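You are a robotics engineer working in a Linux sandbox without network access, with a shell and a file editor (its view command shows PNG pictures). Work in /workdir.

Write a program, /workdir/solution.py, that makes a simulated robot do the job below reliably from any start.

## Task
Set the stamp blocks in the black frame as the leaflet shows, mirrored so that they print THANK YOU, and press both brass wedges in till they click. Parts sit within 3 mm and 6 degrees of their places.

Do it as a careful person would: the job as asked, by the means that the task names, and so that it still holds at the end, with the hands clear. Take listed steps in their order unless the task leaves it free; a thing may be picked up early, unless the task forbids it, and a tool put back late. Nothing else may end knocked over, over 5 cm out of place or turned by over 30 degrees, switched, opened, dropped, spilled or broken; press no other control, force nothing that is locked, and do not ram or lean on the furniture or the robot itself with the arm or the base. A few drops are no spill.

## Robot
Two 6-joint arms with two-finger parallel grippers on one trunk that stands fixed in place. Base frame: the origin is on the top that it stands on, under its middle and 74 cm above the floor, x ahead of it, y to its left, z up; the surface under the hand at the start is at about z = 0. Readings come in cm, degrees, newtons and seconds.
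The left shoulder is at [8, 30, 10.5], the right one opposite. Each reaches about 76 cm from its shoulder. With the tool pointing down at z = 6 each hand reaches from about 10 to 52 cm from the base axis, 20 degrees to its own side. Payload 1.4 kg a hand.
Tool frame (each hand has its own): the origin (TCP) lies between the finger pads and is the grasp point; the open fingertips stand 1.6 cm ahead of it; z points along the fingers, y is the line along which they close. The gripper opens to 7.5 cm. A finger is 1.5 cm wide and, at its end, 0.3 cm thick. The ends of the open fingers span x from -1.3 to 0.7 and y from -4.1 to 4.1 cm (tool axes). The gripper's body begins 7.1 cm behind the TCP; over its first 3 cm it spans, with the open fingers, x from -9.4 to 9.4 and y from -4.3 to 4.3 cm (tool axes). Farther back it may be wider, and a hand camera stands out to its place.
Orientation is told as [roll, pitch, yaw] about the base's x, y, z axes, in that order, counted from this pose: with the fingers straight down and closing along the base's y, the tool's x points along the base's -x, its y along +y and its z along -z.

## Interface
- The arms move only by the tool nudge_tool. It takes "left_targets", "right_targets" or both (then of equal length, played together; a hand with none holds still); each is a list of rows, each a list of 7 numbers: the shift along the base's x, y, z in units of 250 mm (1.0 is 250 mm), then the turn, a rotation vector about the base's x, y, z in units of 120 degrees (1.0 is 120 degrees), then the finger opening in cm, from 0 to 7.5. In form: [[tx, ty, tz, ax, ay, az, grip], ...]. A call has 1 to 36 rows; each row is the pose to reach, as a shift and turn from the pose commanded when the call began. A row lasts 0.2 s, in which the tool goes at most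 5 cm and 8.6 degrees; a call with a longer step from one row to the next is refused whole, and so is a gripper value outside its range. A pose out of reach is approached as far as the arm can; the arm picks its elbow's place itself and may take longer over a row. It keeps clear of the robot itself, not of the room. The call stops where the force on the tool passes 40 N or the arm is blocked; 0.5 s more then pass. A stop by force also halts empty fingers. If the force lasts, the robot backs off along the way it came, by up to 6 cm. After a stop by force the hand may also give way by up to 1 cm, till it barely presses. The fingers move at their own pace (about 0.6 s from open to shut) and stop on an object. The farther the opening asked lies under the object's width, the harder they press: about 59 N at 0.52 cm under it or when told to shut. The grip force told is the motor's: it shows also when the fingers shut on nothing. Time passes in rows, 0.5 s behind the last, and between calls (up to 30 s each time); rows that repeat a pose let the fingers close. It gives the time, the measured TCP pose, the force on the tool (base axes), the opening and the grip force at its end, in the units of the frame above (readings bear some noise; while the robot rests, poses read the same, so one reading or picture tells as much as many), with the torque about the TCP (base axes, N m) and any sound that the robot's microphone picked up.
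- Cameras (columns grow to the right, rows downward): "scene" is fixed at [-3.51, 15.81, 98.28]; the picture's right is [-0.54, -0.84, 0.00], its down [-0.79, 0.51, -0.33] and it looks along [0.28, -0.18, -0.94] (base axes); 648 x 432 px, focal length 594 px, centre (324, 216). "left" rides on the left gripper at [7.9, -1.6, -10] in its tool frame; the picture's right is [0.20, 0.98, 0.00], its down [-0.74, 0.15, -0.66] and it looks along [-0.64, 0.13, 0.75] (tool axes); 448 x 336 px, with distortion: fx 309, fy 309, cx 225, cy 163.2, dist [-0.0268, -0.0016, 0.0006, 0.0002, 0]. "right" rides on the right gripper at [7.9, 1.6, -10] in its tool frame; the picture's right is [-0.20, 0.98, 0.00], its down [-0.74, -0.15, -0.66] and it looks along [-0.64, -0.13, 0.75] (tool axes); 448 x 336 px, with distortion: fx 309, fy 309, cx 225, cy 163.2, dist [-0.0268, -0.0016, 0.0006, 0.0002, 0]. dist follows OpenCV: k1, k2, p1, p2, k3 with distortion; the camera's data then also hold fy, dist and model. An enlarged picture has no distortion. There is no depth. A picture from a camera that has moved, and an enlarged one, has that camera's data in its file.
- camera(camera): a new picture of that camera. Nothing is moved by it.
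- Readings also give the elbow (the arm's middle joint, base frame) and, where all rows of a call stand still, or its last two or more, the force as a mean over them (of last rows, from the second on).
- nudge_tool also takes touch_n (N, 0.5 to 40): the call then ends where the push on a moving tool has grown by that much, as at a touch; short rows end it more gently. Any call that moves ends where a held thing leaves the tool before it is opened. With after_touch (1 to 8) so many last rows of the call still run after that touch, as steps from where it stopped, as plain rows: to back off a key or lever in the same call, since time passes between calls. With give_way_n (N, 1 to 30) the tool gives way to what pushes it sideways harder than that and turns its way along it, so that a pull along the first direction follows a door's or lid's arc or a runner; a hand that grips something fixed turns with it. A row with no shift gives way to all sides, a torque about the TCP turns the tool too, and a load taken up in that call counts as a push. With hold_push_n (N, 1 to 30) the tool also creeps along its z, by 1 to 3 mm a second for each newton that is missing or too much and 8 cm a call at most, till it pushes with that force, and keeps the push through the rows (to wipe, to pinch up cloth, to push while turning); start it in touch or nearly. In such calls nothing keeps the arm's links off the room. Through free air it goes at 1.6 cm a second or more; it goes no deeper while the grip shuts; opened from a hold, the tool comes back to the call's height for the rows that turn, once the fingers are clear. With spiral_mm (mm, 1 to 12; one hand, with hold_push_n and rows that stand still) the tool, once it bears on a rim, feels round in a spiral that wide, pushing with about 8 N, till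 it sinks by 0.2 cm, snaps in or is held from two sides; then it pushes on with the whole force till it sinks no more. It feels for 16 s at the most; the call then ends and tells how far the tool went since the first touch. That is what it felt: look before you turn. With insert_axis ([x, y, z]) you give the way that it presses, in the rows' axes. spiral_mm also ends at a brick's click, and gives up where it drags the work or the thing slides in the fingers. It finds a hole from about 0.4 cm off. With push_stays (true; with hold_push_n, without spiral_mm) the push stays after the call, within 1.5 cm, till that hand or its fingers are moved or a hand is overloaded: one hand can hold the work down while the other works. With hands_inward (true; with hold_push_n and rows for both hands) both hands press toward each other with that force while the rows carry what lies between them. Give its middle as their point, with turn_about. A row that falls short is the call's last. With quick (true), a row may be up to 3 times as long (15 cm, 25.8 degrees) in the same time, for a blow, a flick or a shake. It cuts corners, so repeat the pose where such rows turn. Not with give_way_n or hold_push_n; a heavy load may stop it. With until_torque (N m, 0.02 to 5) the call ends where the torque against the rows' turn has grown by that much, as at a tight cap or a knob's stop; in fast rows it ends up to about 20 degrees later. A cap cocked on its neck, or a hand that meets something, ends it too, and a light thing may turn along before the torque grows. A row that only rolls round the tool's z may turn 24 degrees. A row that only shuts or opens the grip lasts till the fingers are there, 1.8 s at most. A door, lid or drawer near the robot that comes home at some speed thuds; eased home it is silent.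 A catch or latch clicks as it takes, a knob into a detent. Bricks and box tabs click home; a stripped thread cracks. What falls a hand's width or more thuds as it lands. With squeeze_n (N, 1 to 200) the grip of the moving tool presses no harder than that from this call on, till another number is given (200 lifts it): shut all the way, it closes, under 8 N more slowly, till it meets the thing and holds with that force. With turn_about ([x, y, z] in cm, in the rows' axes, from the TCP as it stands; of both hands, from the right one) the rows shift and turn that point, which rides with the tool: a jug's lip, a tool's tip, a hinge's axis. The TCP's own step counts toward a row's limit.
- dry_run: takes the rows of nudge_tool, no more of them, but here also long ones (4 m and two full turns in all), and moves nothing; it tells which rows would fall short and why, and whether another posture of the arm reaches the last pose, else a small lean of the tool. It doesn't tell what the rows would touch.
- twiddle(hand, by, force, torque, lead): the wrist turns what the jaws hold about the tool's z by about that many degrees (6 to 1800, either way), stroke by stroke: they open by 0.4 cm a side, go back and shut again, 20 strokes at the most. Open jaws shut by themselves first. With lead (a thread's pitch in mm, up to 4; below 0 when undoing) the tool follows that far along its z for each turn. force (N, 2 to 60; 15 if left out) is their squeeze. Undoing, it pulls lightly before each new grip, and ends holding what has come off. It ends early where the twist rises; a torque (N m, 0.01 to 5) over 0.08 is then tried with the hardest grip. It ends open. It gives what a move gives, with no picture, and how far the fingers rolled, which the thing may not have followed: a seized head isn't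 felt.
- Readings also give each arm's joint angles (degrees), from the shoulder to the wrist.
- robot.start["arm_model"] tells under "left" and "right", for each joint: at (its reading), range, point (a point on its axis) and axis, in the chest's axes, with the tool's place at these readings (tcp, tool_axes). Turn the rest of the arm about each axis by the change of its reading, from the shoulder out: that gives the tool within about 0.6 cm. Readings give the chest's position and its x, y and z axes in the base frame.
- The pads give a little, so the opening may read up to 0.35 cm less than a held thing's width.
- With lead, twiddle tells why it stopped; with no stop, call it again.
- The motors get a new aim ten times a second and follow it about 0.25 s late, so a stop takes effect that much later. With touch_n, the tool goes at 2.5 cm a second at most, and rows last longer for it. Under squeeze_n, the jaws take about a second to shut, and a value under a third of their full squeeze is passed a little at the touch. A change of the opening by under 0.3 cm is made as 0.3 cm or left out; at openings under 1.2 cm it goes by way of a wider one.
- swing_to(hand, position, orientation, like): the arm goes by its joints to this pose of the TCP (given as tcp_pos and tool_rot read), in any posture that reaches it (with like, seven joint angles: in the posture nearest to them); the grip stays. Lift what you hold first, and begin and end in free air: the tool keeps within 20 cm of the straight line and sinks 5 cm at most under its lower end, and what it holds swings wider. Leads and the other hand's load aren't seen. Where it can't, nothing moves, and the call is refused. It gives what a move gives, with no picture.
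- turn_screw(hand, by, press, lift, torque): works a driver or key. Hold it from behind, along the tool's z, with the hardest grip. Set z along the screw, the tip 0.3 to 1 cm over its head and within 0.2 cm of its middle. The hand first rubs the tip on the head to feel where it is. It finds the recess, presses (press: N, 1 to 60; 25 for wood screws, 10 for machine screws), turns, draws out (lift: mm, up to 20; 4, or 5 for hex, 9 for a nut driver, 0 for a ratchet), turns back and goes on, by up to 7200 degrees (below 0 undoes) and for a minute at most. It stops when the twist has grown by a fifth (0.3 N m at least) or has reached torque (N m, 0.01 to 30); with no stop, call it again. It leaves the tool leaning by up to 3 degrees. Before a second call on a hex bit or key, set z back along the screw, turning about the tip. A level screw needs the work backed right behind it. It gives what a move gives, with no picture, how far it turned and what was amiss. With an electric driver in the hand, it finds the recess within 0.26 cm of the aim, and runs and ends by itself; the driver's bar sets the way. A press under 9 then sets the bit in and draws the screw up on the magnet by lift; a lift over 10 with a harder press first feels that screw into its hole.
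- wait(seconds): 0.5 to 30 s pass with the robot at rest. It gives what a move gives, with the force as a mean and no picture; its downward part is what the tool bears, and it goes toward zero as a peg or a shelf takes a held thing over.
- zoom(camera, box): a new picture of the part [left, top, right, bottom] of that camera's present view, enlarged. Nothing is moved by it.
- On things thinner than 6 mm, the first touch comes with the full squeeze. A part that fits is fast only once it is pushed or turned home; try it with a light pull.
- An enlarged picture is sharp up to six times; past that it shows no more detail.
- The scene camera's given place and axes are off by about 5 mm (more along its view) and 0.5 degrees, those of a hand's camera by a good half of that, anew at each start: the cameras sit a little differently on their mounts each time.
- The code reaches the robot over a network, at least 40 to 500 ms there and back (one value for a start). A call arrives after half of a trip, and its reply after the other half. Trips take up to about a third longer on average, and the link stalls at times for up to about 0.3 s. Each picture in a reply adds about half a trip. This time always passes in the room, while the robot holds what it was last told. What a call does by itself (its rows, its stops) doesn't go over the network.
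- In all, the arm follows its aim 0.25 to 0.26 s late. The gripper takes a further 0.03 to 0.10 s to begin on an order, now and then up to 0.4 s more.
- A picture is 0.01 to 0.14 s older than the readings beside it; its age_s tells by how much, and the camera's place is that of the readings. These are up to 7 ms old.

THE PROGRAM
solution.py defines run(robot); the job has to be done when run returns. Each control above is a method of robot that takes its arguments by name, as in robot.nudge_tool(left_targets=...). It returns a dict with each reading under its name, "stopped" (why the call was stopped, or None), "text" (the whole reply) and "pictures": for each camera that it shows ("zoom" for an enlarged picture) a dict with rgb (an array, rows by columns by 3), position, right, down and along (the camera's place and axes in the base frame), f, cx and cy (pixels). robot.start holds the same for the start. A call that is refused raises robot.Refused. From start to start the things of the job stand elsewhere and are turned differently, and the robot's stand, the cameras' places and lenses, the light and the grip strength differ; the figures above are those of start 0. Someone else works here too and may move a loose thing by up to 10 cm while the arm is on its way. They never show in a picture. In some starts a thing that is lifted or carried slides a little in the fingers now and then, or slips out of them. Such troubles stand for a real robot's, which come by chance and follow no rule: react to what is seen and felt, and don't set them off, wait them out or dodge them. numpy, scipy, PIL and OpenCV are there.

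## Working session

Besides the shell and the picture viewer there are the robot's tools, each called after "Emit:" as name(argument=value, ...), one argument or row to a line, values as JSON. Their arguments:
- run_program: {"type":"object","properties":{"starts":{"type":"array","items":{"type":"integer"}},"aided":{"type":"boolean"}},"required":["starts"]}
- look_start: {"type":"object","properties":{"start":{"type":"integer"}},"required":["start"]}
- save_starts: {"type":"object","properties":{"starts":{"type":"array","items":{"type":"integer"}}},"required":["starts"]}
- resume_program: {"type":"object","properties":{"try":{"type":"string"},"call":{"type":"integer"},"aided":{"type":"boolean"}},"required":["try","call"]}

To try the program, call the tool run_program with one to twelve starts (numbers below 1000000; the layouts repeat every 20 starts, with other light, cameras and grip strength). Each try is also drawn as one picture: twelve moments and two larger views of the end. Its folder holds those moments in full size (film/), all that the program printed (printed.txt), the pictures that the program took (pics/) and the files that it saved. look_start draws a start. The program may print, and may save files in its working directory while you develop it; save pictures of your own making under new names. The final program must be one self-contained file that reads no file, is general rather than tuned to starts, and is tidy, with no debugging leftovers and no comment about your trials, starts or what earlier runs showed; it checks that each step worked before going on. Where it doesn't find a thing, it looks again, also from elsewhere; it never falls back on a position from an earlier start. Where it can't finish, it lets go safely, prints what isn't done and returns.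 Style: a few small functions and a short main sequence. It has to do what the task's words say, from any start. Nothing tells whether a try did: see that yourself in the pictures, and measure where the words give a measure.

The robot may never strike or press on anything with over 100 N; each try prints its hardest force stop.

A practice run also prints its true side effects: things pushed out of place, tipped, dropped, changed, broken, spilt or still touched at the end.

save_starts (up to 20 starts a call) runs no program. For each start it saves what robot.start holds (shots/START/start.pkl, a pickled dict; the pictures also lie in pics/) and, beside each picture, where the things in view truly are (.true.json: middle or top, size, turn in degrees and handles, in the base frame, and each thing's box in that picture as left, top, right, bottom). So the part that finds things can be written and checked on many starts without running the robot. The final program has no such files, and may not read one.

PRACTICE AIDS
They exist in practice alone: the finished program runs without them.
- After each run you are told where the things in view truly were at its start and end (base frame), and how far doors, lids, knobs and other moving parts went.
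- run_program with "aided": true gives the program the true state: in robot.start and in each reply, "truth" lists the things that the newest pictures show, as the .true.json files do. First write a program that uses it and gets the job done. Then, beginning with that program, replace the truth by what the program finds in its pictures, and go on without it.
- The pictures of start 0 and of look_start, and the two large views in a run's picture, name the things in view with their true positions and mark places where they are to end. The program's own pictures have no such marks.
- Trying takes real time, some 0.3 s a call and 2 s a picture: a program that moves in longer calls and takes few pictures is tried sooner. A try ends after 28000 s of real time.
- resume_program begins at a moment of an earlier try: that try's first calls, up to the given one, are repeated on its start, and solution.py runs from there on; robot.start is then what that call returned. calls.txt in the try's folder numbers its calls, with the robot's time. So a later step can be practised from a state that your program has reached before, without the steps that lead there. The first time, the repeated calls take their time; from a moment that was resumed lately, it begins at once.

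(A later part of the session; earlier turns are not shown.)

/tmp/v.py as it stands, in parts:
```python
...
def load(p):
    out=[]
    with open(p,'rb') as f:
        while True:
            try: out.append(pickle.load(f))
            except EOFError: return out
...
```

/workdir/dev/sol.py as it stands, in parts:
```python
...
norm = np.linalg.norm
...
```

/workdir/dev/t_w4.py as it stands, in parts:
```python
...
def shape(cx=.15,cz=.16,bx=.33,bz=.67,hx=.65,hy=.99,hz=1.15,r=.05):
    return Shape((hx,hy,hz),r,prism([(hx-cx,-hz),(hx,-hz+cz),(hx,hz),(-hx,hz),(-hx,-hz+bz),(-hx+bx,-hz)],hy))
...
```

```bash
cd /workdir; python3 - <<'E'
import glob,json,cv2,numpy as np
fr={300:(26,-1),301:(31,-1),302:(26,4),303:(26,4),304:(31,-6),305:(26,-6),306:(21,-1),307:(31,-1),308:(26,-1),309:(31,4),310:(26,-1),311:(26,-11)}
tiles=[]
for s,(x,y) in fr.items():
    f=sorted(glob.glob(f'runs/027_start{s}/pics/*_zoom.png'),key=lambda p:int(p.split('/')[-1].split('_')[0]))[-1]
    im=cv2.imread(f)
    cv2.putText(im,str(s),(5,25),0,.8,(0,255,255),2)
    tiles.append(cv2.resize(im,(448,336)))
cv2.imwrite('pics/m.png',np.vstack([np.hstack(tiles[i:i+4]) for i in (0,4,8)]))
E
```

```text
(no output)
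```

View /workdir/pics/m.png

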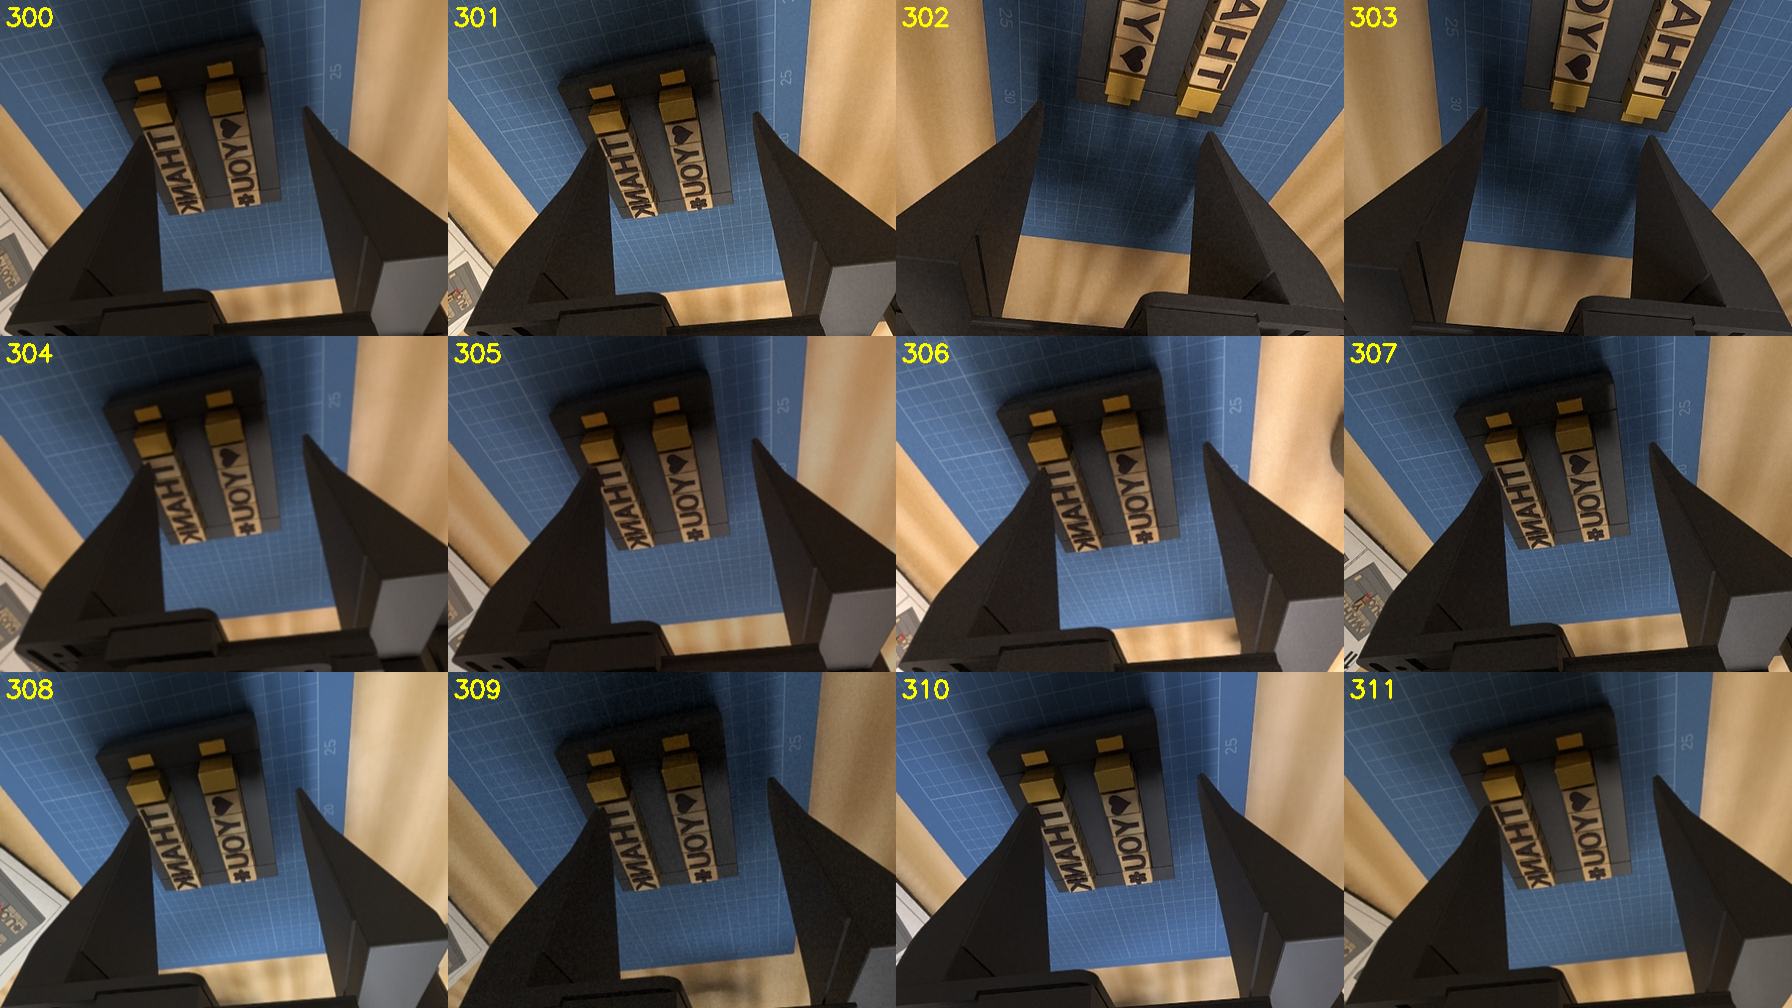

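Emit:
run_program(
  starts=[312,313,314,315,316,317,318,319,320,321,322,323],
  aided=false,
)

```text
start 312: the program ran to its end; ended at 1194 s after 598 calls; force stops 0; side effects: none; picture: runs/028_start312/film.png
truly, at the start (base frame, cm): letter block middle [40.5, -19.0, 1.9], turned -41.0 degrees; letter block middle [46.8, 9.4, 1.0], turned 84.0 degrees; letter block middle [43.6, -2.3, 1.9], turned 101.0 degrees; letter block middle [24.2, 26.2, 0.8], turned 17.0 degrees; letter block middle [28.8, 21.3, 1.9], turned -166.0 degrees; flower block middle [41.7, -23.8, 1.9], turned 108.0 degrees; letter block middle [38.8, 0.6, 1.9], turned -146.0 degrees; letter block middle [22.5, -11.0, 1.9], turned 96.0 degrees; letter block middle [18.7, 13.1, 1.0], turned -88.0 degrees; heart block middle [31.1, -10.4, 1.9], turned 9.0 degrees; brass wedge middle [26.1, -16.7, 1.3], turned 84.0 degrees; brass wedge middle [29.7, 11.6, 1.3], turned -177.0 degrees; stamp frame middle [31.0, -1.0, 1.7], turned -90.0 degrees; craft mat middle [32.5, -1.0, 0.3], turned -90.0 degrees; leaflet middle [63.0, -5.7, 13.3], turned -100.0 degrees
truly, at the end (base frame, cm): letter block middle [33.1, 3.0, 2.9], turned -90.0 degrees; letter block middle [33.1, 1.4, 2.9], turned -90.0 degrees; letter block middle [33.1, -0.2, 2.9], turned -90.0 degrees; letter block middle [33.1, -1.8, 2.9], turned -90.0 degrees; letter block middle [33.1, -3.4, 2.9], turned -90.0 degrees; flower block middle [28.9, 3.0, 2.9], turned 90.0 degrees; letter block middle [28.8, 1.4, 2.9], turned -90.0 degrees; letter block middle [28.8, -0.2, 2.9], turned -90.0 degrees; letter block middle [28.8, -1.8, 2.9], turned -90.0 degrees; heart block middle [28.8, -3.4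, 2.9], turned -90.0 degrees; brass wedge middle [33.1, -5.0, 2.8], turned -90.0 degrees; brass wedge middle [28.8, -5.0, 2.8], turned -89.0 degrees; stamp frame middle [31.0, -0.9, 1.7], turned -90.0 degrees; craft mat middle [32.5, -1.0, 0.3], turned -90.0 degrees

start 313: the program ran to its end; ended at 994 s after 488 calls; force stops 0; side effects: none; picture: runs/028_start313/film.png
truly, at the start (base frame, cm): letter block middle [40.6, 1.5, 1.9], turned 143.0 degrees; letter block middle [47.8, -15.2, 0.8], turned 84.0 degrees; letter block middle [35.3, -10.5, 1.9], turned 135.0 degrees; letter block middle [34.1, 8.3, 1.9], turned 32.0 degrees; letter block middle [39.1, 27.4, 1.3], turned 72.0 degrees; flower block middle [42.0, -24.9, 1.9], turned 137.0 degrees; letter block middle [46.7, 13.3, 1.3], turned -116.0 degrees; letter block middle [23.3, 11.8, 1.9], turned -10.0 degrees; letter block middle [31.6, -22.1, 1.9], turned -9.0 degrees; heart block middle [28.0, -15.3, 1.9], turned 81.0 degrees; brass wedge middle [29.4, 24.1, 0.9], turned 90.0 degrees; brass wedge middle [23.3, -10.1, 1.3], turned 69.0 degrees; stamp frame middle [31.0, -1.0, 1.7], turned -90.0 degrees; craft mat middle [32.5, -1.0, 0.3], turned -90.0 degrees; leaflet middle [59.6, -0.3, 13.3], turned -91.0 degrees
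truly, at the end (base frame, cm): letter block middle [33.1, 3.0, 2.9], turned -90.0 degrees; letter block middle [33.1, 1.4, 2.9], turned -90.0 degrees; letter block middle [33.1, -0.2, 2.9], turned -90.0 degrees; letter block middle [33.1, -1.8, 2.9], turned -90.0 degrees; letter block middle [33.1, -3.4, 2.9], turned -90.0 degrees; flower block middle [28.8, 3.0, 2.9], turned -90.0 degrees; letter block middle [28.8, 1.4, 2.9], turned -90.0 degrees; letter block middle [28.8, -0.2, 2.9], turned -90.0 degrees; letter block middle [28.8, -1.8, 2.9], turned -90.0 degrees; heart block middle [28.8, -3.4, 2.9], turned -90.0 degrees; brass wedge middle [33.1, -5.0, 2.8], turned -91.0 degrees; brass wedge middle [28.8, -5.0, 2.8], turned -91.0 degrees; stamp frame middle [31.0, -0.9, 1.7], turned -90.0 degrees; craft mat middle [32.5, -1.0, 0.3], turned -90.0 degrees
T: the part is not where it was

start 314: the program ran to its end; ended at 823 s after 413 calls; force stops 0; side effects: none; picture: runs/028_start314/film.png
truly, at the start (base frame, cm): letter block middle [38.6, 10.1, 1.9], turned 140.0 degrees; letter block middle [40.4, 5.0, 1.6], turned -127.0 degrees; letter block middle [40.9, -7.7, 1.3], turned 174.0 degrees; letter block middle [24.8, 16.2, 1.9], turned -95.0 degrees; letter block middle [21.0, -18.9, 1.9], turned -113.0 degrees; flower block middle [17.4, 6.0, 1.9], turned 162.0 degrees; letter block middle [39.3, -13.5, 1.9], turned -116.0 degrees; letter block middle [16.2, -20.8, 1.9], turned 81.0 degrees; heart block middle [27.3, -17.7, 1.9], turned -79.0 degrees; brass wedge middle [24.3, 8.5, 1.3], turned 37.0 degrees; brass wedge middle [19.3, 17.2, 1.3], turned 16.0 degrees; craft mat middle [27.5, -6.0, 0.3], turned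 -90.0 degrees; stamp frame middle [26.0, -6.0, 1.7], turned -90.0 degrees; leaflet middle [55.1, -0.6, 13.3], turned -96.0 degrees
truly, at the end (base frame, cm): letter block middle [28.1, -2.0, 2.9], turned -90.0 degrees; letter block middle [28.1, -3.6, 2.9], turned -90.0 degrees; letter block middle [28.1, -5.2, 2.9], turned -90.0 degrees; letter block middle [28.1, -6.8, 2.9], turned -90.0 degrees; letter block middle [28.1, -8.4, 2.9], turned -90.0 degrees; flower block middle [23.8, -2.0, 2.9], turned -90.0 degrees; letter block middle [23.8, -3.6, 2.9], turned -90.0 degrees; letter block middle [23.8, -5.2, 2.9], turned -90.0 degrees; letter block middle [23.8, -6.8, 2.9], turned -90.0 degrees; heart block middle [23.8, -8.4, 2.9], turned -90.0 degrees; brass wedge middle [28.1, -10.0, 2.8], turned -89.0 degrees; brass wedge middle [23.8, -10.0, 2.8], turned -90.0 degrees; stamp frame middle [25.9, -6.0, 1.7], turned -90.0 degrees; craft mat middle [27.5, -6.0, 0.3], turned -90.0 degrees

start 315: the program ran to its end; ended at 855 s after 429 calls; force stops 0; side effects: none; picture: runs/028_start315/film.png
truly, at the start (base frame, cm): letter block middle [36.3, -15.9, 1.9], turned 74.0 degrees; letter block middle [34.9, 5.8, 1.9], turned -143.0 degrees; letter block middle [45.5, -25.5, 1.3], turned -173.0 degrees; letter block middle [23.5, 5.9, 1.9], turned 130.0 degrees; letter block middle [21.6, -20.2, 1.9], turned -178.0 degrees; flower block middle [31.1, -18.2, 1.9], turned -92.0 degrees; letter block middle [40.2, 6.1, 1.9], turned -175.0 degrees; letter block middle [23.8, -9.9, 1.9], turned 33.0 degrees; letter block middle [44.9, -31.8, 0.8], turned -78.0 degrees; heart block middle [26.4, -22.4, 1.9], turned -20.0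 degrees; brass wedge middle [28.6, 7.6, 1.3], turned -68.0 degrees; brass wedge middle [31.2, 16.3, 1.3], turned 133.0 degrees; stamp frame middle [31.0, -6.0, 1.7], turned -90.0 degrees; craft mat middle [32.5, -6.0, 0.3], turned -90.0 degrees; leaflet middle [61.8, -0.2, 13.3], turned -100.0 degrees
truly, at the end (base frame, cm): letter block middle [33.1, -2.0, 2.9], turned -90.0 degrees; letter block middle [33.1, -3.6, 2.9], turned -90.0 degrees; letter block middle [33.1, -5.2, 2.9], turned -90.0 degrees; letter block middle [33.1, -6.8, 2.9], turned -90.0 degrees; letter block middle [33.1, -8.4, 2.9], turned -90.0 degrees; flower block middle [28.8, -2.0, 2.9], turned -90.0 degrees; letter block middle [28.8, -3.6, 2.9], turned -90.0 degrees; letter block middle [28.8, -5.2, 2.9], turned -90.0 degrees; letter block middle [28.8, -6.8, 2.9], turned -90.0 degrees; heart block middle [28.8, -8.4, 2.9], turned -90.0 degrees; brass wedge middle [33.1, -10.0, 2.8], turned -90.0 degrees; brass wedge middle [28.8, -10.0, 2.8], turned -91.0 degrees; stamp frame middle [31.0, -5.9, 1.7], turned -90.0 degrees; craft mat middle [32.5, -6.0, 0.3], turned -90.0 degrees

start 316: the program ran to its end; ended at 1144 s after 537 calls; force stops 0; side effects: none; picture: runs/028_start316/film.png
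truly, at the start (base frame, cm): letter block middle [40.6, -10.5, 1.9], turned 28.0 degrees; letter block middle [43.8, -3.5, 1.9], turned -32.0 degrees; letter block middle [36.3, 18.3, 1.9], turned 93.0 degrees; letter block middle [27.5, 35.1, 1.0], turned 24.0 degrees; letter block middle [18.4, 30.3, 1.0], turned 82.0 degrees; flower block middle [28.3, -7.4, 1.9], turned -33.0 degrees; letter block middle [42.5, 15.2, 1.9], turned 48.0 degrees; letter block middle [31.2, 22.3, 1.9], turned -74.0 degrees; letter block middle [18.3, -6.8, 0.8], turned -157.0 degrees; heart block middle [32.8, -13.6, 1.9], turned -107.0 degrees; brass wedge middle [20.0, -0.8, 1.1], turned -175.0 degrees; brass wedge middle [24.2, 24.0, 1.3], turned 88.0 degrees; stamp frame middle [31.0, 9.0, 1.7], turned -90.0 degrees; craft mat middle [32.5, 9.0, 0.3], turned -90.0 degrees; leaflet middle [61.6, 9.0, 13.3], turned -91.0 degrees
truly, at the end (base frame, cm): letter block middle [33.1, 13.0, 2.9], turned -90.0 degrees; letter block middle [33.1, 11.4, 2.9], turned -90.0 degrees; letter block middle [33.2, 9.8, 2.9], turned -90.0 degrees; letter block middle [33.1, 8.2, 2.9], turned -90.0 degrees; letter block middle [33.1, 6.6, 2.9], turned -90.0 degrees; flower block middle [28.9, 13.0, 2.9], turned -90.0 degrees; letter block middle [28.8, 11.4, 2.9], turned -90.0 degrees; letter block middle [28.9, 9.8, 2.9], turned -90.0 degrees; letter block middle [28.8, 8.2, 2.9], turned -90.0 degrees; heart block middle [28.8, 6.6, 2.9], turned -90.0 degrees; brass wedge middle [33.1, 5.0, 2.8], turned -90.0 degrees; brass wedge middle [28.8, 5.0, 2.8], turned -90.0 degrees; stamp frame middle [31.0, 9.1, 1.7], turned -90.0 degrees; craft mat middle [32.5, 9.0, 0.3], turned -90.0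 degrees

start 317: the program ran to its end; ended at 849 s after 447 calls; force stops 0; side effects: none; picture: runs/028_start317/film.png
truly, at the start (base frame, cm): letter block middle [39.3, -6.9, 1.9], turned -173.0 degrees; letter block middle [35.3, 10.7, 1.9], turned -120.0 degrees; letter block middle [42.4, -22.6, 1.9], turned 109.0 degrees; letter block middle [22.4, 18.0, 1.9], turned -113.0 degrees; flower block middle [33.1, -24.6, 1.9], turned 21.0 degrees; letter block middle [39.1, 17.3, 1.9], turned -177.0 degrees; letter block middle [22.9, -11.6, 1.9], turned -83.0 degrees; letter block middle [23.5, -18.9, 1.9], turned -29.0 degrees; heart block middle [28.0, -18.6, 1.9], turned 30.0 degrees; brass wedge middle [24.3, 22.3, 1.3], turned 20.0 degrees; brass wedge middle [33.7, -11.7, 1.3], turned -42.0 degrees; stamp frame middle [31.0, -1.0, 1.7], turned -90.0 degrees; craft mat middle [32.5, -1.0, 0.3], turned -90.0 degrees; leaflet middle [59.3, 3.5, 13.3], turned -87.0 degrees
truly, at the end (base frame, cm): letter block middle [33.1, 3.0, 2.9], turned -90.0 degrees; letter block middle [33.1, 1.4, 2.9], turned -90.0 degrees; letter block middle [33.1, -0.2, 2.9], turned -90.0 degrees; letter block middle [33.1, -1.8, 2.9], turned -90.0 degrees; letter block middle [33.1, -3.4, 2.9], turned -90.0 degrees; flower block middle [28.9, 3.0, 2.9], turned 90.0 degrees; letter block middle [28.8, 1.4, 2.9], turned -90.0 degrees; letter block middle [28.8, -0.2, 2.9], turned -90.0 degrees; letter block middle [28.8, -1.8, 2.9], turned -90.0 degrees; heart block middle [28.8, -3.5, 2.9], turned -90.0 degrees; brass wedge middle [33.1, -5.0, 2.8], turned -90.0 degrees; brass wedge middle [28.8, -5.0, 2.8], turned -91.0 degrees; stamp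 frame middle [31.0, -1.0, 1.7], turned -90.0 degrees; craft mat middle [32.5, -1.0, 0.3], turned -90.0 degrees

start 318: the program ran to its end; ended at 874 s after 479 calls; force stops 0; side effects: none; picture: runs/028_start318/film.png
truly, at the start (base frame, cm): letter block middle [32.8, -7.8, 1.9], turned 162.0 degrees; letter block middle [28.6, 7.6, 1.9], turned 159.0 degrees; letter block middle [31.1, 15.2, 1.9], turned 114.0 degrees; letter block middle [18.2, 16.7, 1.9], turned -112.0 degrees; letter block middle [16.9, 11.8, 1.9], turned 19.0 degrees; flower block middle [18.3, -9.5, 1.9], turned -86.0 degrees; letter block middle [37.1, -3.1, 1.3], turned -142.0 degrees; letter block middle [23.7, 18.0, 1.9], turned 97.0 degrees; letter block middle [15.0, -11.2, 1.9], turned 173.0 degrees; brass wedge middle [20.1, -18.7, 1.3], turned -81.0 degrees; brass wedge middle [10.6, 9.9, 1.3], turned -145.0 degrees; leaflet middle [52.0, 2.5, 13.3], turned -96.0 degrees; craft mat middle [22.5, -1.0, 0.3], turned -90.0 degrees; stamp frame middle [21.0, -1.0, 1.7], turned -90.0 degrees
truly, at the end (base frame, cm): letter block middle [23.1, 3.0, 2.9], turned -90.0 degrees; letter block middle [23.1, 1.4, 2.9], turned -90.0 degrees; letter block middle [23.1, -0.2, 2.9], turned -90.0 degrees; letter block middle [23.1, -1.8, 2.9], turned -90.0 degrees; letter block middle [23.1, -3.4, 2.9], turned -90.0 degrees; flower block middle [18.9, 3.0, 2.9], turned -90.0 degrees; letter block middle [18.8, 1.4, 2.9], turned -90.0 degrees; letter block middle [18.8, -0.2, 2.9], turned -90.0 degrees; letter block middle [18.8, -1.8, 2.9], turned -90.0 degrees; heart block middle [18.8, -3.4, 2.9], turned -90.0 degrees; brass wedge middle [18.8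, -5.0, 2.8], turned -91.0 degrees; brass wedge middle [23.1, -5.0, 2.8], turned -91.0 degrees; stamp frame middle [21.0, -1.0, 1.7], turned -90.0 degrees; craft mat middle [22.5, -1.0, 0.3], turned -90.0 degrees
U: something holds the hand up

start 319: the program ran to its end; ended at 967 s after 510 calls; force stops 0; side effects: none; picture: runs/028_start319/film.png
truly, at the start (base frame, cm): letter block middle [33.6, 13.3, 1.9], turned -79.0 degrees; letter block middle [34.0, -4.0, 1.9], turned 89.0 degrees; letter block middle [35.7, 9.0, 1.9], turned -165.0 degrees; letter block middle [26.0, 15.9, 1.9], turned -16.0 degrees; letter block middle [28.9, 8.3, 1.9], turned 33.0 degrees; flower block middle [25.4, -18.8, 1.9], turned 73.0 degrees; letter block middle [35.9, 17.0, 1.9], turned -75.0 degrees; letter block middle [18.6, -9.8, 1.9], turned 168.0 degrees; letter block middle [29.3, -24.3, 1.9], turned 19.0 degrees; heart block middle [21.3, -14.9, 1.9], turned -32.0 degrees; brass wedge middle [15.1, -17.4, 1.1], turned 180.0 degrees; brass wedge middle [27.3, 21.9, 1.3], turned 143.0 degrees; leaflet middle [53.1, 0.3, 13.3], turned -85.0 degrees; craft mat middle [27.5, -1.0, 0.3], turned -90.0 degrees; stamp frame middle [26.0, -1.0, 1.7], turned -90.0 degrees
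truly, at the end (base frame, cm): letter block middle [28.1, 3.0, 2.9], turned -90.0 degrees; letter block middle [28.1, 1.4, 2.9], turned -90.0 degrees; letter block middle [28.1, -0.2, 2.9], turned -90.0 degrees; letter block middle [28.1, -1.8, 2.9], turned -90.0 degrees; letter block middle [28.1, -3.4, 2.9], turned -90.0 degrees; flower block middle [23.8, 3.0, 2.9], turned 90.0 degrees; letter block middle [23.8, 1.4, 2.9], turned -90.0 degrees; letter block middle [23.8, -0.2, 2.9], turned -90.0 degrees; letter block middle [23.8, -1.8, 2.9], turned -90.0 degrees; heart block middle [23.8, -3.4, 2.9], turned -90.0 degrees; brass wedge middle [28.1, -5.0, 2.8], turned -90.0 degrees; brass wedge middle [23.8, -5.0, 2.8], turned -90.0 degrees; stamp frame middle [25.9, -1.0, 1.7], turned -90.0 degrees; craft mat middle [27.5, -1.0, 0.3], turned -90.0 degrees

start 320: the program ran to its end; ended at 966 s after 497 calls; force stops 0; side effects: none; picture: runs/028_start320/film.png
truly, at the start (base frame, cm): letter block middle [36.7, -5.6, 1.9], turned -54.0 degrees; letter block middle [34.1, 2.4, 1.9], turned -87.0 degrees; letter block middle [43.3, -20.1, 1.3], turned 151.0 degrees; letter block middle [18.1, -0.9, 1.9], turned 25.0 degrees; letter block middle [21.8, 18.0, 1.9], turned -170.0 degrees; flower block middle [27.5, -24.1, 1.9], turned 175.0 degrees; letter block middle [33.0, 9.8, 1.9], turned 106.0 degrees; letter block middle [34.0, -23.9, 1.9], turned -107.0 degrees; letter block middle [18.5, 4.7, 1.9], turned 103.0 degrees; heart block middle [12.7, -16.4, 0.8], turned -3.0 degrees; brass wedge middle [18.1, 13.7, 1.3], turned 66.0 degrees; brass wedge middle [28.5, 22.5, 1.3], turned 24.0 degrees; leaflet middle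 [55.8, 7.2, 13.3], turned -97.0 degrees; craft mat middle [27.5, -1.0, 0.3], turned -90.0 degrees; stamp frame middle [26.0, -1.0, 1.7], turned -90.0 degrees
truly, at the end (base frame, cm): letter block middle [28.2, 3.0, 2.9], turned -90.0 degrees; letter block middle [28.1, 1.4, 2.9], turned -90.0 degrees; letter block middle [28.1, -0.2, 2.9], turned -90.0 degrees; letter block middle [28.1, -1.8, 2.9], turned -90.0 degrees; letter block middle [28.1, -3.4, 2.9], turned -90.0 degrees; flower block middle [23.8, 3.0, 2.9], turned -90.0 degrees; letter block middle [23.8, 1.4, 2.9], turned -90.0 degrees; letter block middle [23.8, -0.2, 2.9], turned -90.0 degrees; letter block middle [23.8, -1.8, 2.9], turned -90.0 degrees; heart block middle [23.8, -3.4, 2.9], turned -90.0 degrees; brass wedge middle [23.8, -5.0, 2.8], turned -90.0 degrees; brass wedge middle [28.1, -5.0, 2.8], turned -89.0 degrees; stamp frame middle [26.0, -0.9, 1.7], turned -90.0 degrees; craft mat middle [27.5, -1.0, 0.3], turned -90.0 degrees; leaflet middle [55.8, 7.2, 13.3], turned -97.0 degrees

start 321: the program ran to its end; ended at 824 s after 458 calls; force stops 0; side effects: none; picture: runs/028_start321/film.png
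truly, at the start (base frame, cm): letter block middle [39.6, 6.2, 1.9], turned 109.0 degrees; letter block middle [39.7, -19.7, 1.9], turned 135.0 degrees; letter block middle [46.0, 15.8, 1.3], turned 139.0 degrees; letter block middle [26.3, 20.5, 1.9], turned -53.0 degrees; letter block middle [31.8, 21.9, 1.9], turned 94.0 degrees; flower block middle [22.5, 14.0, 1.9], turned 8.0 degrees; letter block middle [42.0, -4.8, 1.9], turned 131.0 degrees; letter block middle [40.1, -24.3, 1.9], turned 131.0 degrees; letter block middle [31.6, 8.5, 1.9], turned 92.0 degrees; heart block middle [34.3, -20.6, 1.9], turned 125.0 degrees; brass wedge middle [45.4, 22.5, 1.0], turned -13.0 degrees; brass wedge middle [29.2, 14.9, 1.3], turned 54.0 degrees; stamp frame middle [31.0, -1.0, 1.7], turned -90.0 degrees; craft mat middle [32.5, -1.0, 0.3], turned -90.0 degrees; leaflet middle [61.4, -5.1, 13.3], turned -99.0 degrees
truly, at the end (base frame, cm): letter block middle [33.1, 3.0, 2.9], turned -90.0 degrees; letter block middle [33.1, 1.4, 2.9], turned -90.0 degrees; letter block middle [33.1, -0.2, 2.9], turned -90.0 degrees; letter block middle [33.1, -1.8, 2.9], turned -90.0 degrees; letter block middle [33.1, -3.4, 2.9], turned -90.0 degrees; flower block middle [28.8, 3.0, 2.9], turned -90.0 degrees; letter block middle [28.8, 1.4, 2.9], turned -90.0 degrees; letter block middle [28.8, -0.2, 2.9], turned -90.0 degrees; letter block middle [28.8, -1.8, 2.9], turned -90.0 degrees; heart block middle [28.8, -3.4, 2.9], turned -90.0 degrees; brass wedge middle [33.1, -5.0, 2.8], turned -89.0 degrees; brass wedge middle [28.8, -5.0, 2.8], turned -90.0 degrees; stamp frame middle [31.0, -1.0, 1.7], turned -90.0 degrees; craft mat middle [32.5, -1.0, 0.3], turned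 -90.0 degrees

start 322: the program ran to its end; ended at 1122 s after 561 calls; force stops 0; side effects: none; picture: runs/028_start322/film.png
truly, at the start (base frame, cm): letter block middle [34.8, 3.8, 1.9], turned 37.0 degrees; letter block middle [42.9, 20.1, 1.3], turned 135.0 degrees; letter block middle [43.2, 10.7, 1.3], turned -52.0 degrees; letter block middle [13.2, 24.6, 0.8], turned 157.0 degrees; letter block middle [24.8, 16.9, 1.9], turned -23.0 degrees; flower block middle [16.1, -13.1, 1.9], turned -89.0 degrees; letter block middle [29.6, 24.6, 1.9], turned 93.0 degrees; letter block middle [24.0, -9.1, 1.9], turned 175.0 degrees; brass wedge middle [14.6, 28.4, 0.9], turned 157.0 degrees; brass wedge middle [38.8, 28.6, 1.0], turned 90.0 degrees; leaflet middle [57.9, 8.4, 13.3], turned -84.0 degrees; craft mat middle [27.5, 4.0, 0.3], turned -90.0 degrees; stamp frame middle [26.0, 4.0, 1.7], turned -90.0 degrees
truly, at the end (base frame, cm): letter block middle [28.1, 8.0, 2.9], turned -90.0 degrees; letter block middle [28.1, 6.4, 2.9], turned -90.0 degrees; letter block middle [28.1, 4.8, 2.9], turned -90.0 degrees; letter block middle [28.1, 3.2, 2.9], turned -90.0 degrees; letter block middle [28.1, 1.6, 2.9], turned -90.0 degrees; flower block middle [23.8, 8.0, 2.9], turned -90.0 degrees; letter block middle [23.8, 6.4, 2.9], turned -90.0 degrees; letter block middle [23.8, 4.8, 2.9], turned -90.0 degrees; letter block middle [23.8, 3.2, 2.9], turned -90.0 degrees; heart block middle [23.8, 1.6, 2.9], turned -90.0 degrees; brass wedge middle [28.1, 0.0, 2.8], turned -90.0 degrees; brass wedge middle [23.8, 0.0, 2.8], turned -91.0 degrees; stamp frame middle [26.0, 4.1, 1.7], turned -90.0 degrees; craft mat middle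 [27.5, 4.0, 0.3], turned -90.0 degrees; leaflet middle [57.9, 8.4, 13.3], turned -84.0 degrees

start 323: the program ran to its end; ended at 834 s after 445 calls; force stops 0; side effects: none; picture: runs/028_start323/film.png
truly, at the start (base frame, cm): letter block middle [37.2, 8.7, 1.9], turned -63.0 degrees; letter block middle [35.0, -1.0, 1.9], turned 116.0 degrees; letter block middle [38.5, 23.9, 1.9], turned -89.0 degrees; letter block middle [18.0, -6.0, 1.9], turned 35.0 degrees; letter block middle [33.9, 26.9, 1.9], turned 22.0 degrees; flower block middle [25.9, -13.7, 1.9], turned 106.0 degrees; letter block middle [32.9, -7.7, 1.9], turned -47.0 degrees; letter block middle [23.8, -4.8, 1.9], turned 10.0 degrees; heart block middle [22.2, -12.8, 1.9], turned 97.0 degrees; brass wedge middle [16.9, 15.9, 1.3], turned 99.0 degrees; brass wedge middle [20.2, 12.5, 1.3], turned -88.0 degrees; leaflet middle [58.4, 8.3, 13.3], turned -79.0 degrees; craft mat middle [27.5, 4.0, 0.3], turned -90.0 degrees; stamp frame middle [26.0, 4.0, 1.7], turned -90.0 degrees
truly, at the end (base frame, cm): letter block middle [28.1, 8.0, 2.9], turned -90.0 degrees; letter block middle [28.2, 6.4, 2.9], turned -90.0 degrees; letter block middle [28.1, 4.8, 2.9], turned -90.0 degrees; letter block middle [28.2, 3.2, 2.9], turned -90.0 degrees; letter block middle [28.2, 1.6, 2.9], turned -90.0 degrees; flower block middle [23.8, 8.0, 2.9], turned 90.0 degrees; letter block middle [23.8, 6.4, 2.9], turned -90.0 degrees; letter block middle [23.9, 4.8, 2.9], turned -90.0 degrees; letter block middle [23.9, 3.2, 2.9], turned -90.0 degrees; heart block middle [23.9, 1.6, 2.9], turned -90.0 degrees; brass wedge middle [23.8, 0.0, 2.8], turned -90.0 degrees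; brass wedge middle [28.1, 0.0, 2.8], turned -90.0 degrees; stamp frame middle [26.0, 4.1, 1.7], turned -90.0 degrees; craft mat middle [27.5, 4.0, 0.3], turned -90.0 degrees; leaflet middle [58.4, 8.3, 13.3], turned -79.0 degrees
```

```bash
cd /workdir
for s in $(seq 312 323); do d=runs/028_start$s; cmp -s solution.py $d/solution.py && echo "$s same file; printed: $(cat $d/printed.txt | tr '\n' '|')"; done
python3 - <<'E'
import glob,cv2,numpy as np
tiles=[]
for s in range(312,324):
    f=sorted(glob.glob(f'runs/028_start{s}/pics/*_zoom.png'),key=lambda p:int(p.split('/')[-1].split('_')[0]))[-1]
    im=cv2.imread(f)
    cv2.putText(im,str(s),(5,25),0,.8,(0,255,255),2)
    tiles.append(cv2.resize(im,(448,336)))
cv2.imwrite('pics/m.png',np.vstack([np.hstack(tiles[i:i+4]) for i in (0,4,8)]))
E
cat runs/027_start301/pics/$(ls runs/027_start301/pics | grep zoom.json | sed -n 30p)
```

```text
312 same file; printed: 
313 same file; printed: T: the part is not where it was|
314 same file; printed: 
315 same file; printed: 
316 same file; printed: 
317 same file; printed: 
318 same file; printed: U: something holds the hand up|
319 same file; printed: 
320 same file; printed: 
321 same file; printed: 
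322 same file; printed: 
323 same file; printed: 
{"position": [22.89, -25.89, 23.06], "right": [-0.6149, 0.7163, -0.3299], "down": [0.5767, 0.6938, 0.4314], "along": [0.5379, 0.075, -0.8397], "f": 298.6, "cx": 225.1, "cy": 161.7, "age_s": 0.041}
```

View /workdir/pics/m.png

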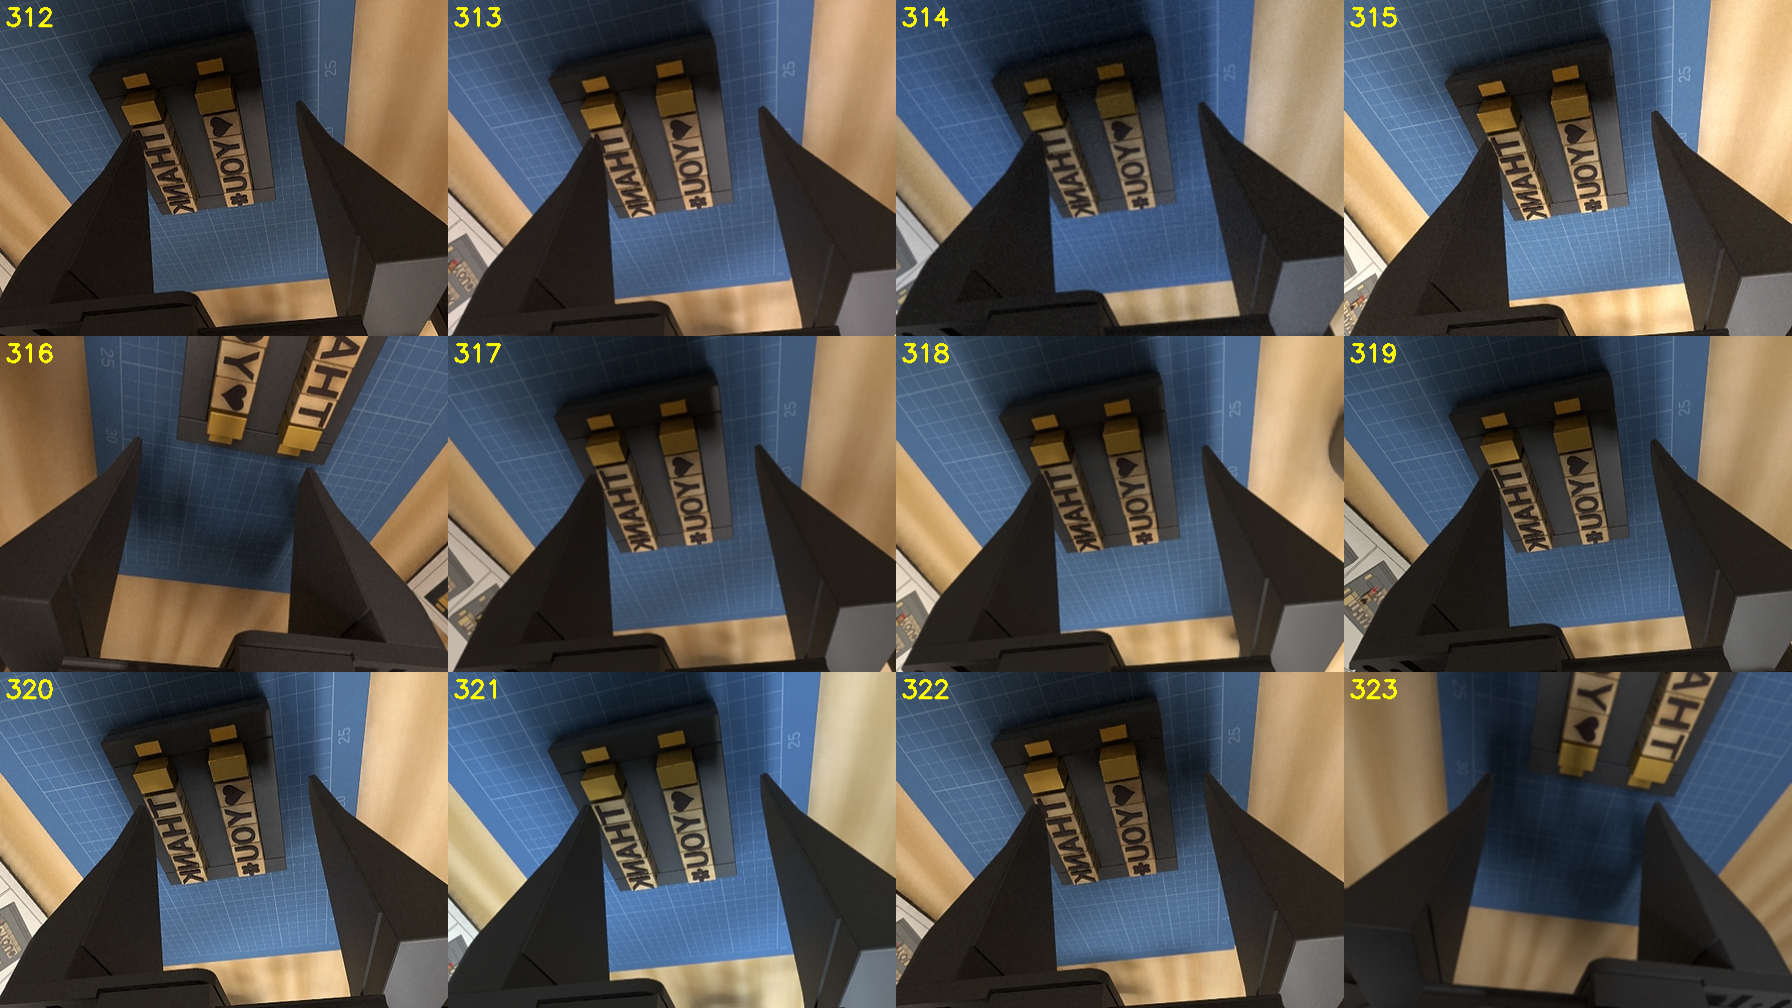

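```bash
cd /workdir; python3 - <<'E'
import glob,json,cv2,numpy as np
# every picture aimed near a part's starting place, in order
cases=[('027',301,(39.6,6.2,1.9)),('027',302,(34.8,3.8,1.9)),('028',313,(39.1,27.4,1.3)),('027',309,(23.4,2.6,1.3)),('027',309,(26.7,29.4,.8)),('027',305,(28.2,10.5,1.9)),('028',318,(37.1,-3.1,1.3))]
rows=[]
for r,s,p in cases:
    fs=sorted(glob.glob(f'runs/{r}_start{s}/pics/*_zoom.json'),key=lambda q:int(q.split('/')[-1].split('_')[0]))
    tiles=[]
    for f in fs:
        j=json.load(open(f)); d=np.array(p)-j['position']
        l=np.array([d@j[k] for k in('right','down','along')])
        if l[2]<=0 or j['f']<500: continue
        u=l[:2]/l[2]*j['f']+[j['cx'],j['cy']]
        im=cv2.imread(f[:-4]+'png'); h,w=im.shape[:2]
        if np.linalg.norm(u-[w/2,h/2])*l[2]/j['f']<3.2:
            t=cv2.resize(im,(224,168)); cv2.putText(t,f"{s}:{f.split('/')[-1].split('_')[0]}",(3,16),0,.55,(0,255,255),2); tiles.append(t)
    print(s,len(tiles))
    tiles=(tiles+[np.zeros((168,224,3),np.uint8)]*7)[:7]
    rows.append(np.hstack(tiles))
cv2.imwrite('pics/m.png',np.vstack(rows))
E
```

```text
301 3
302 8
313 2
309 5
309 2
305 7
318 3
```

View /workdir/pics/m.png

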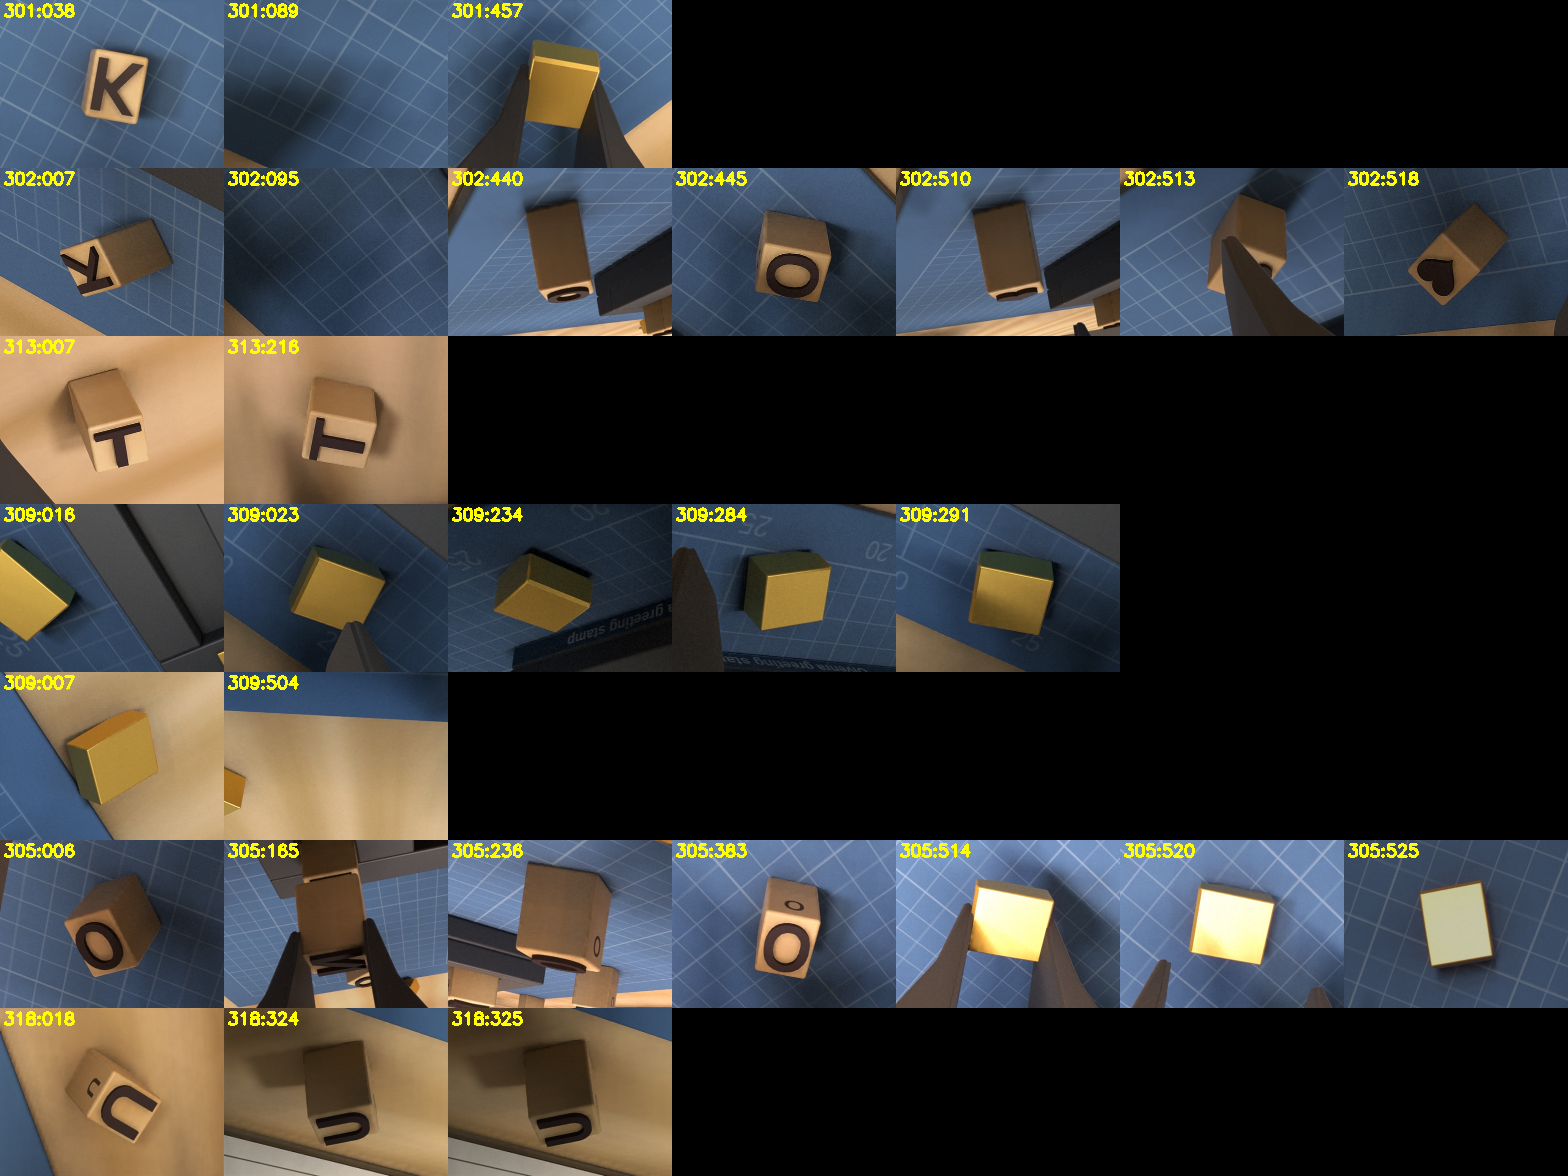

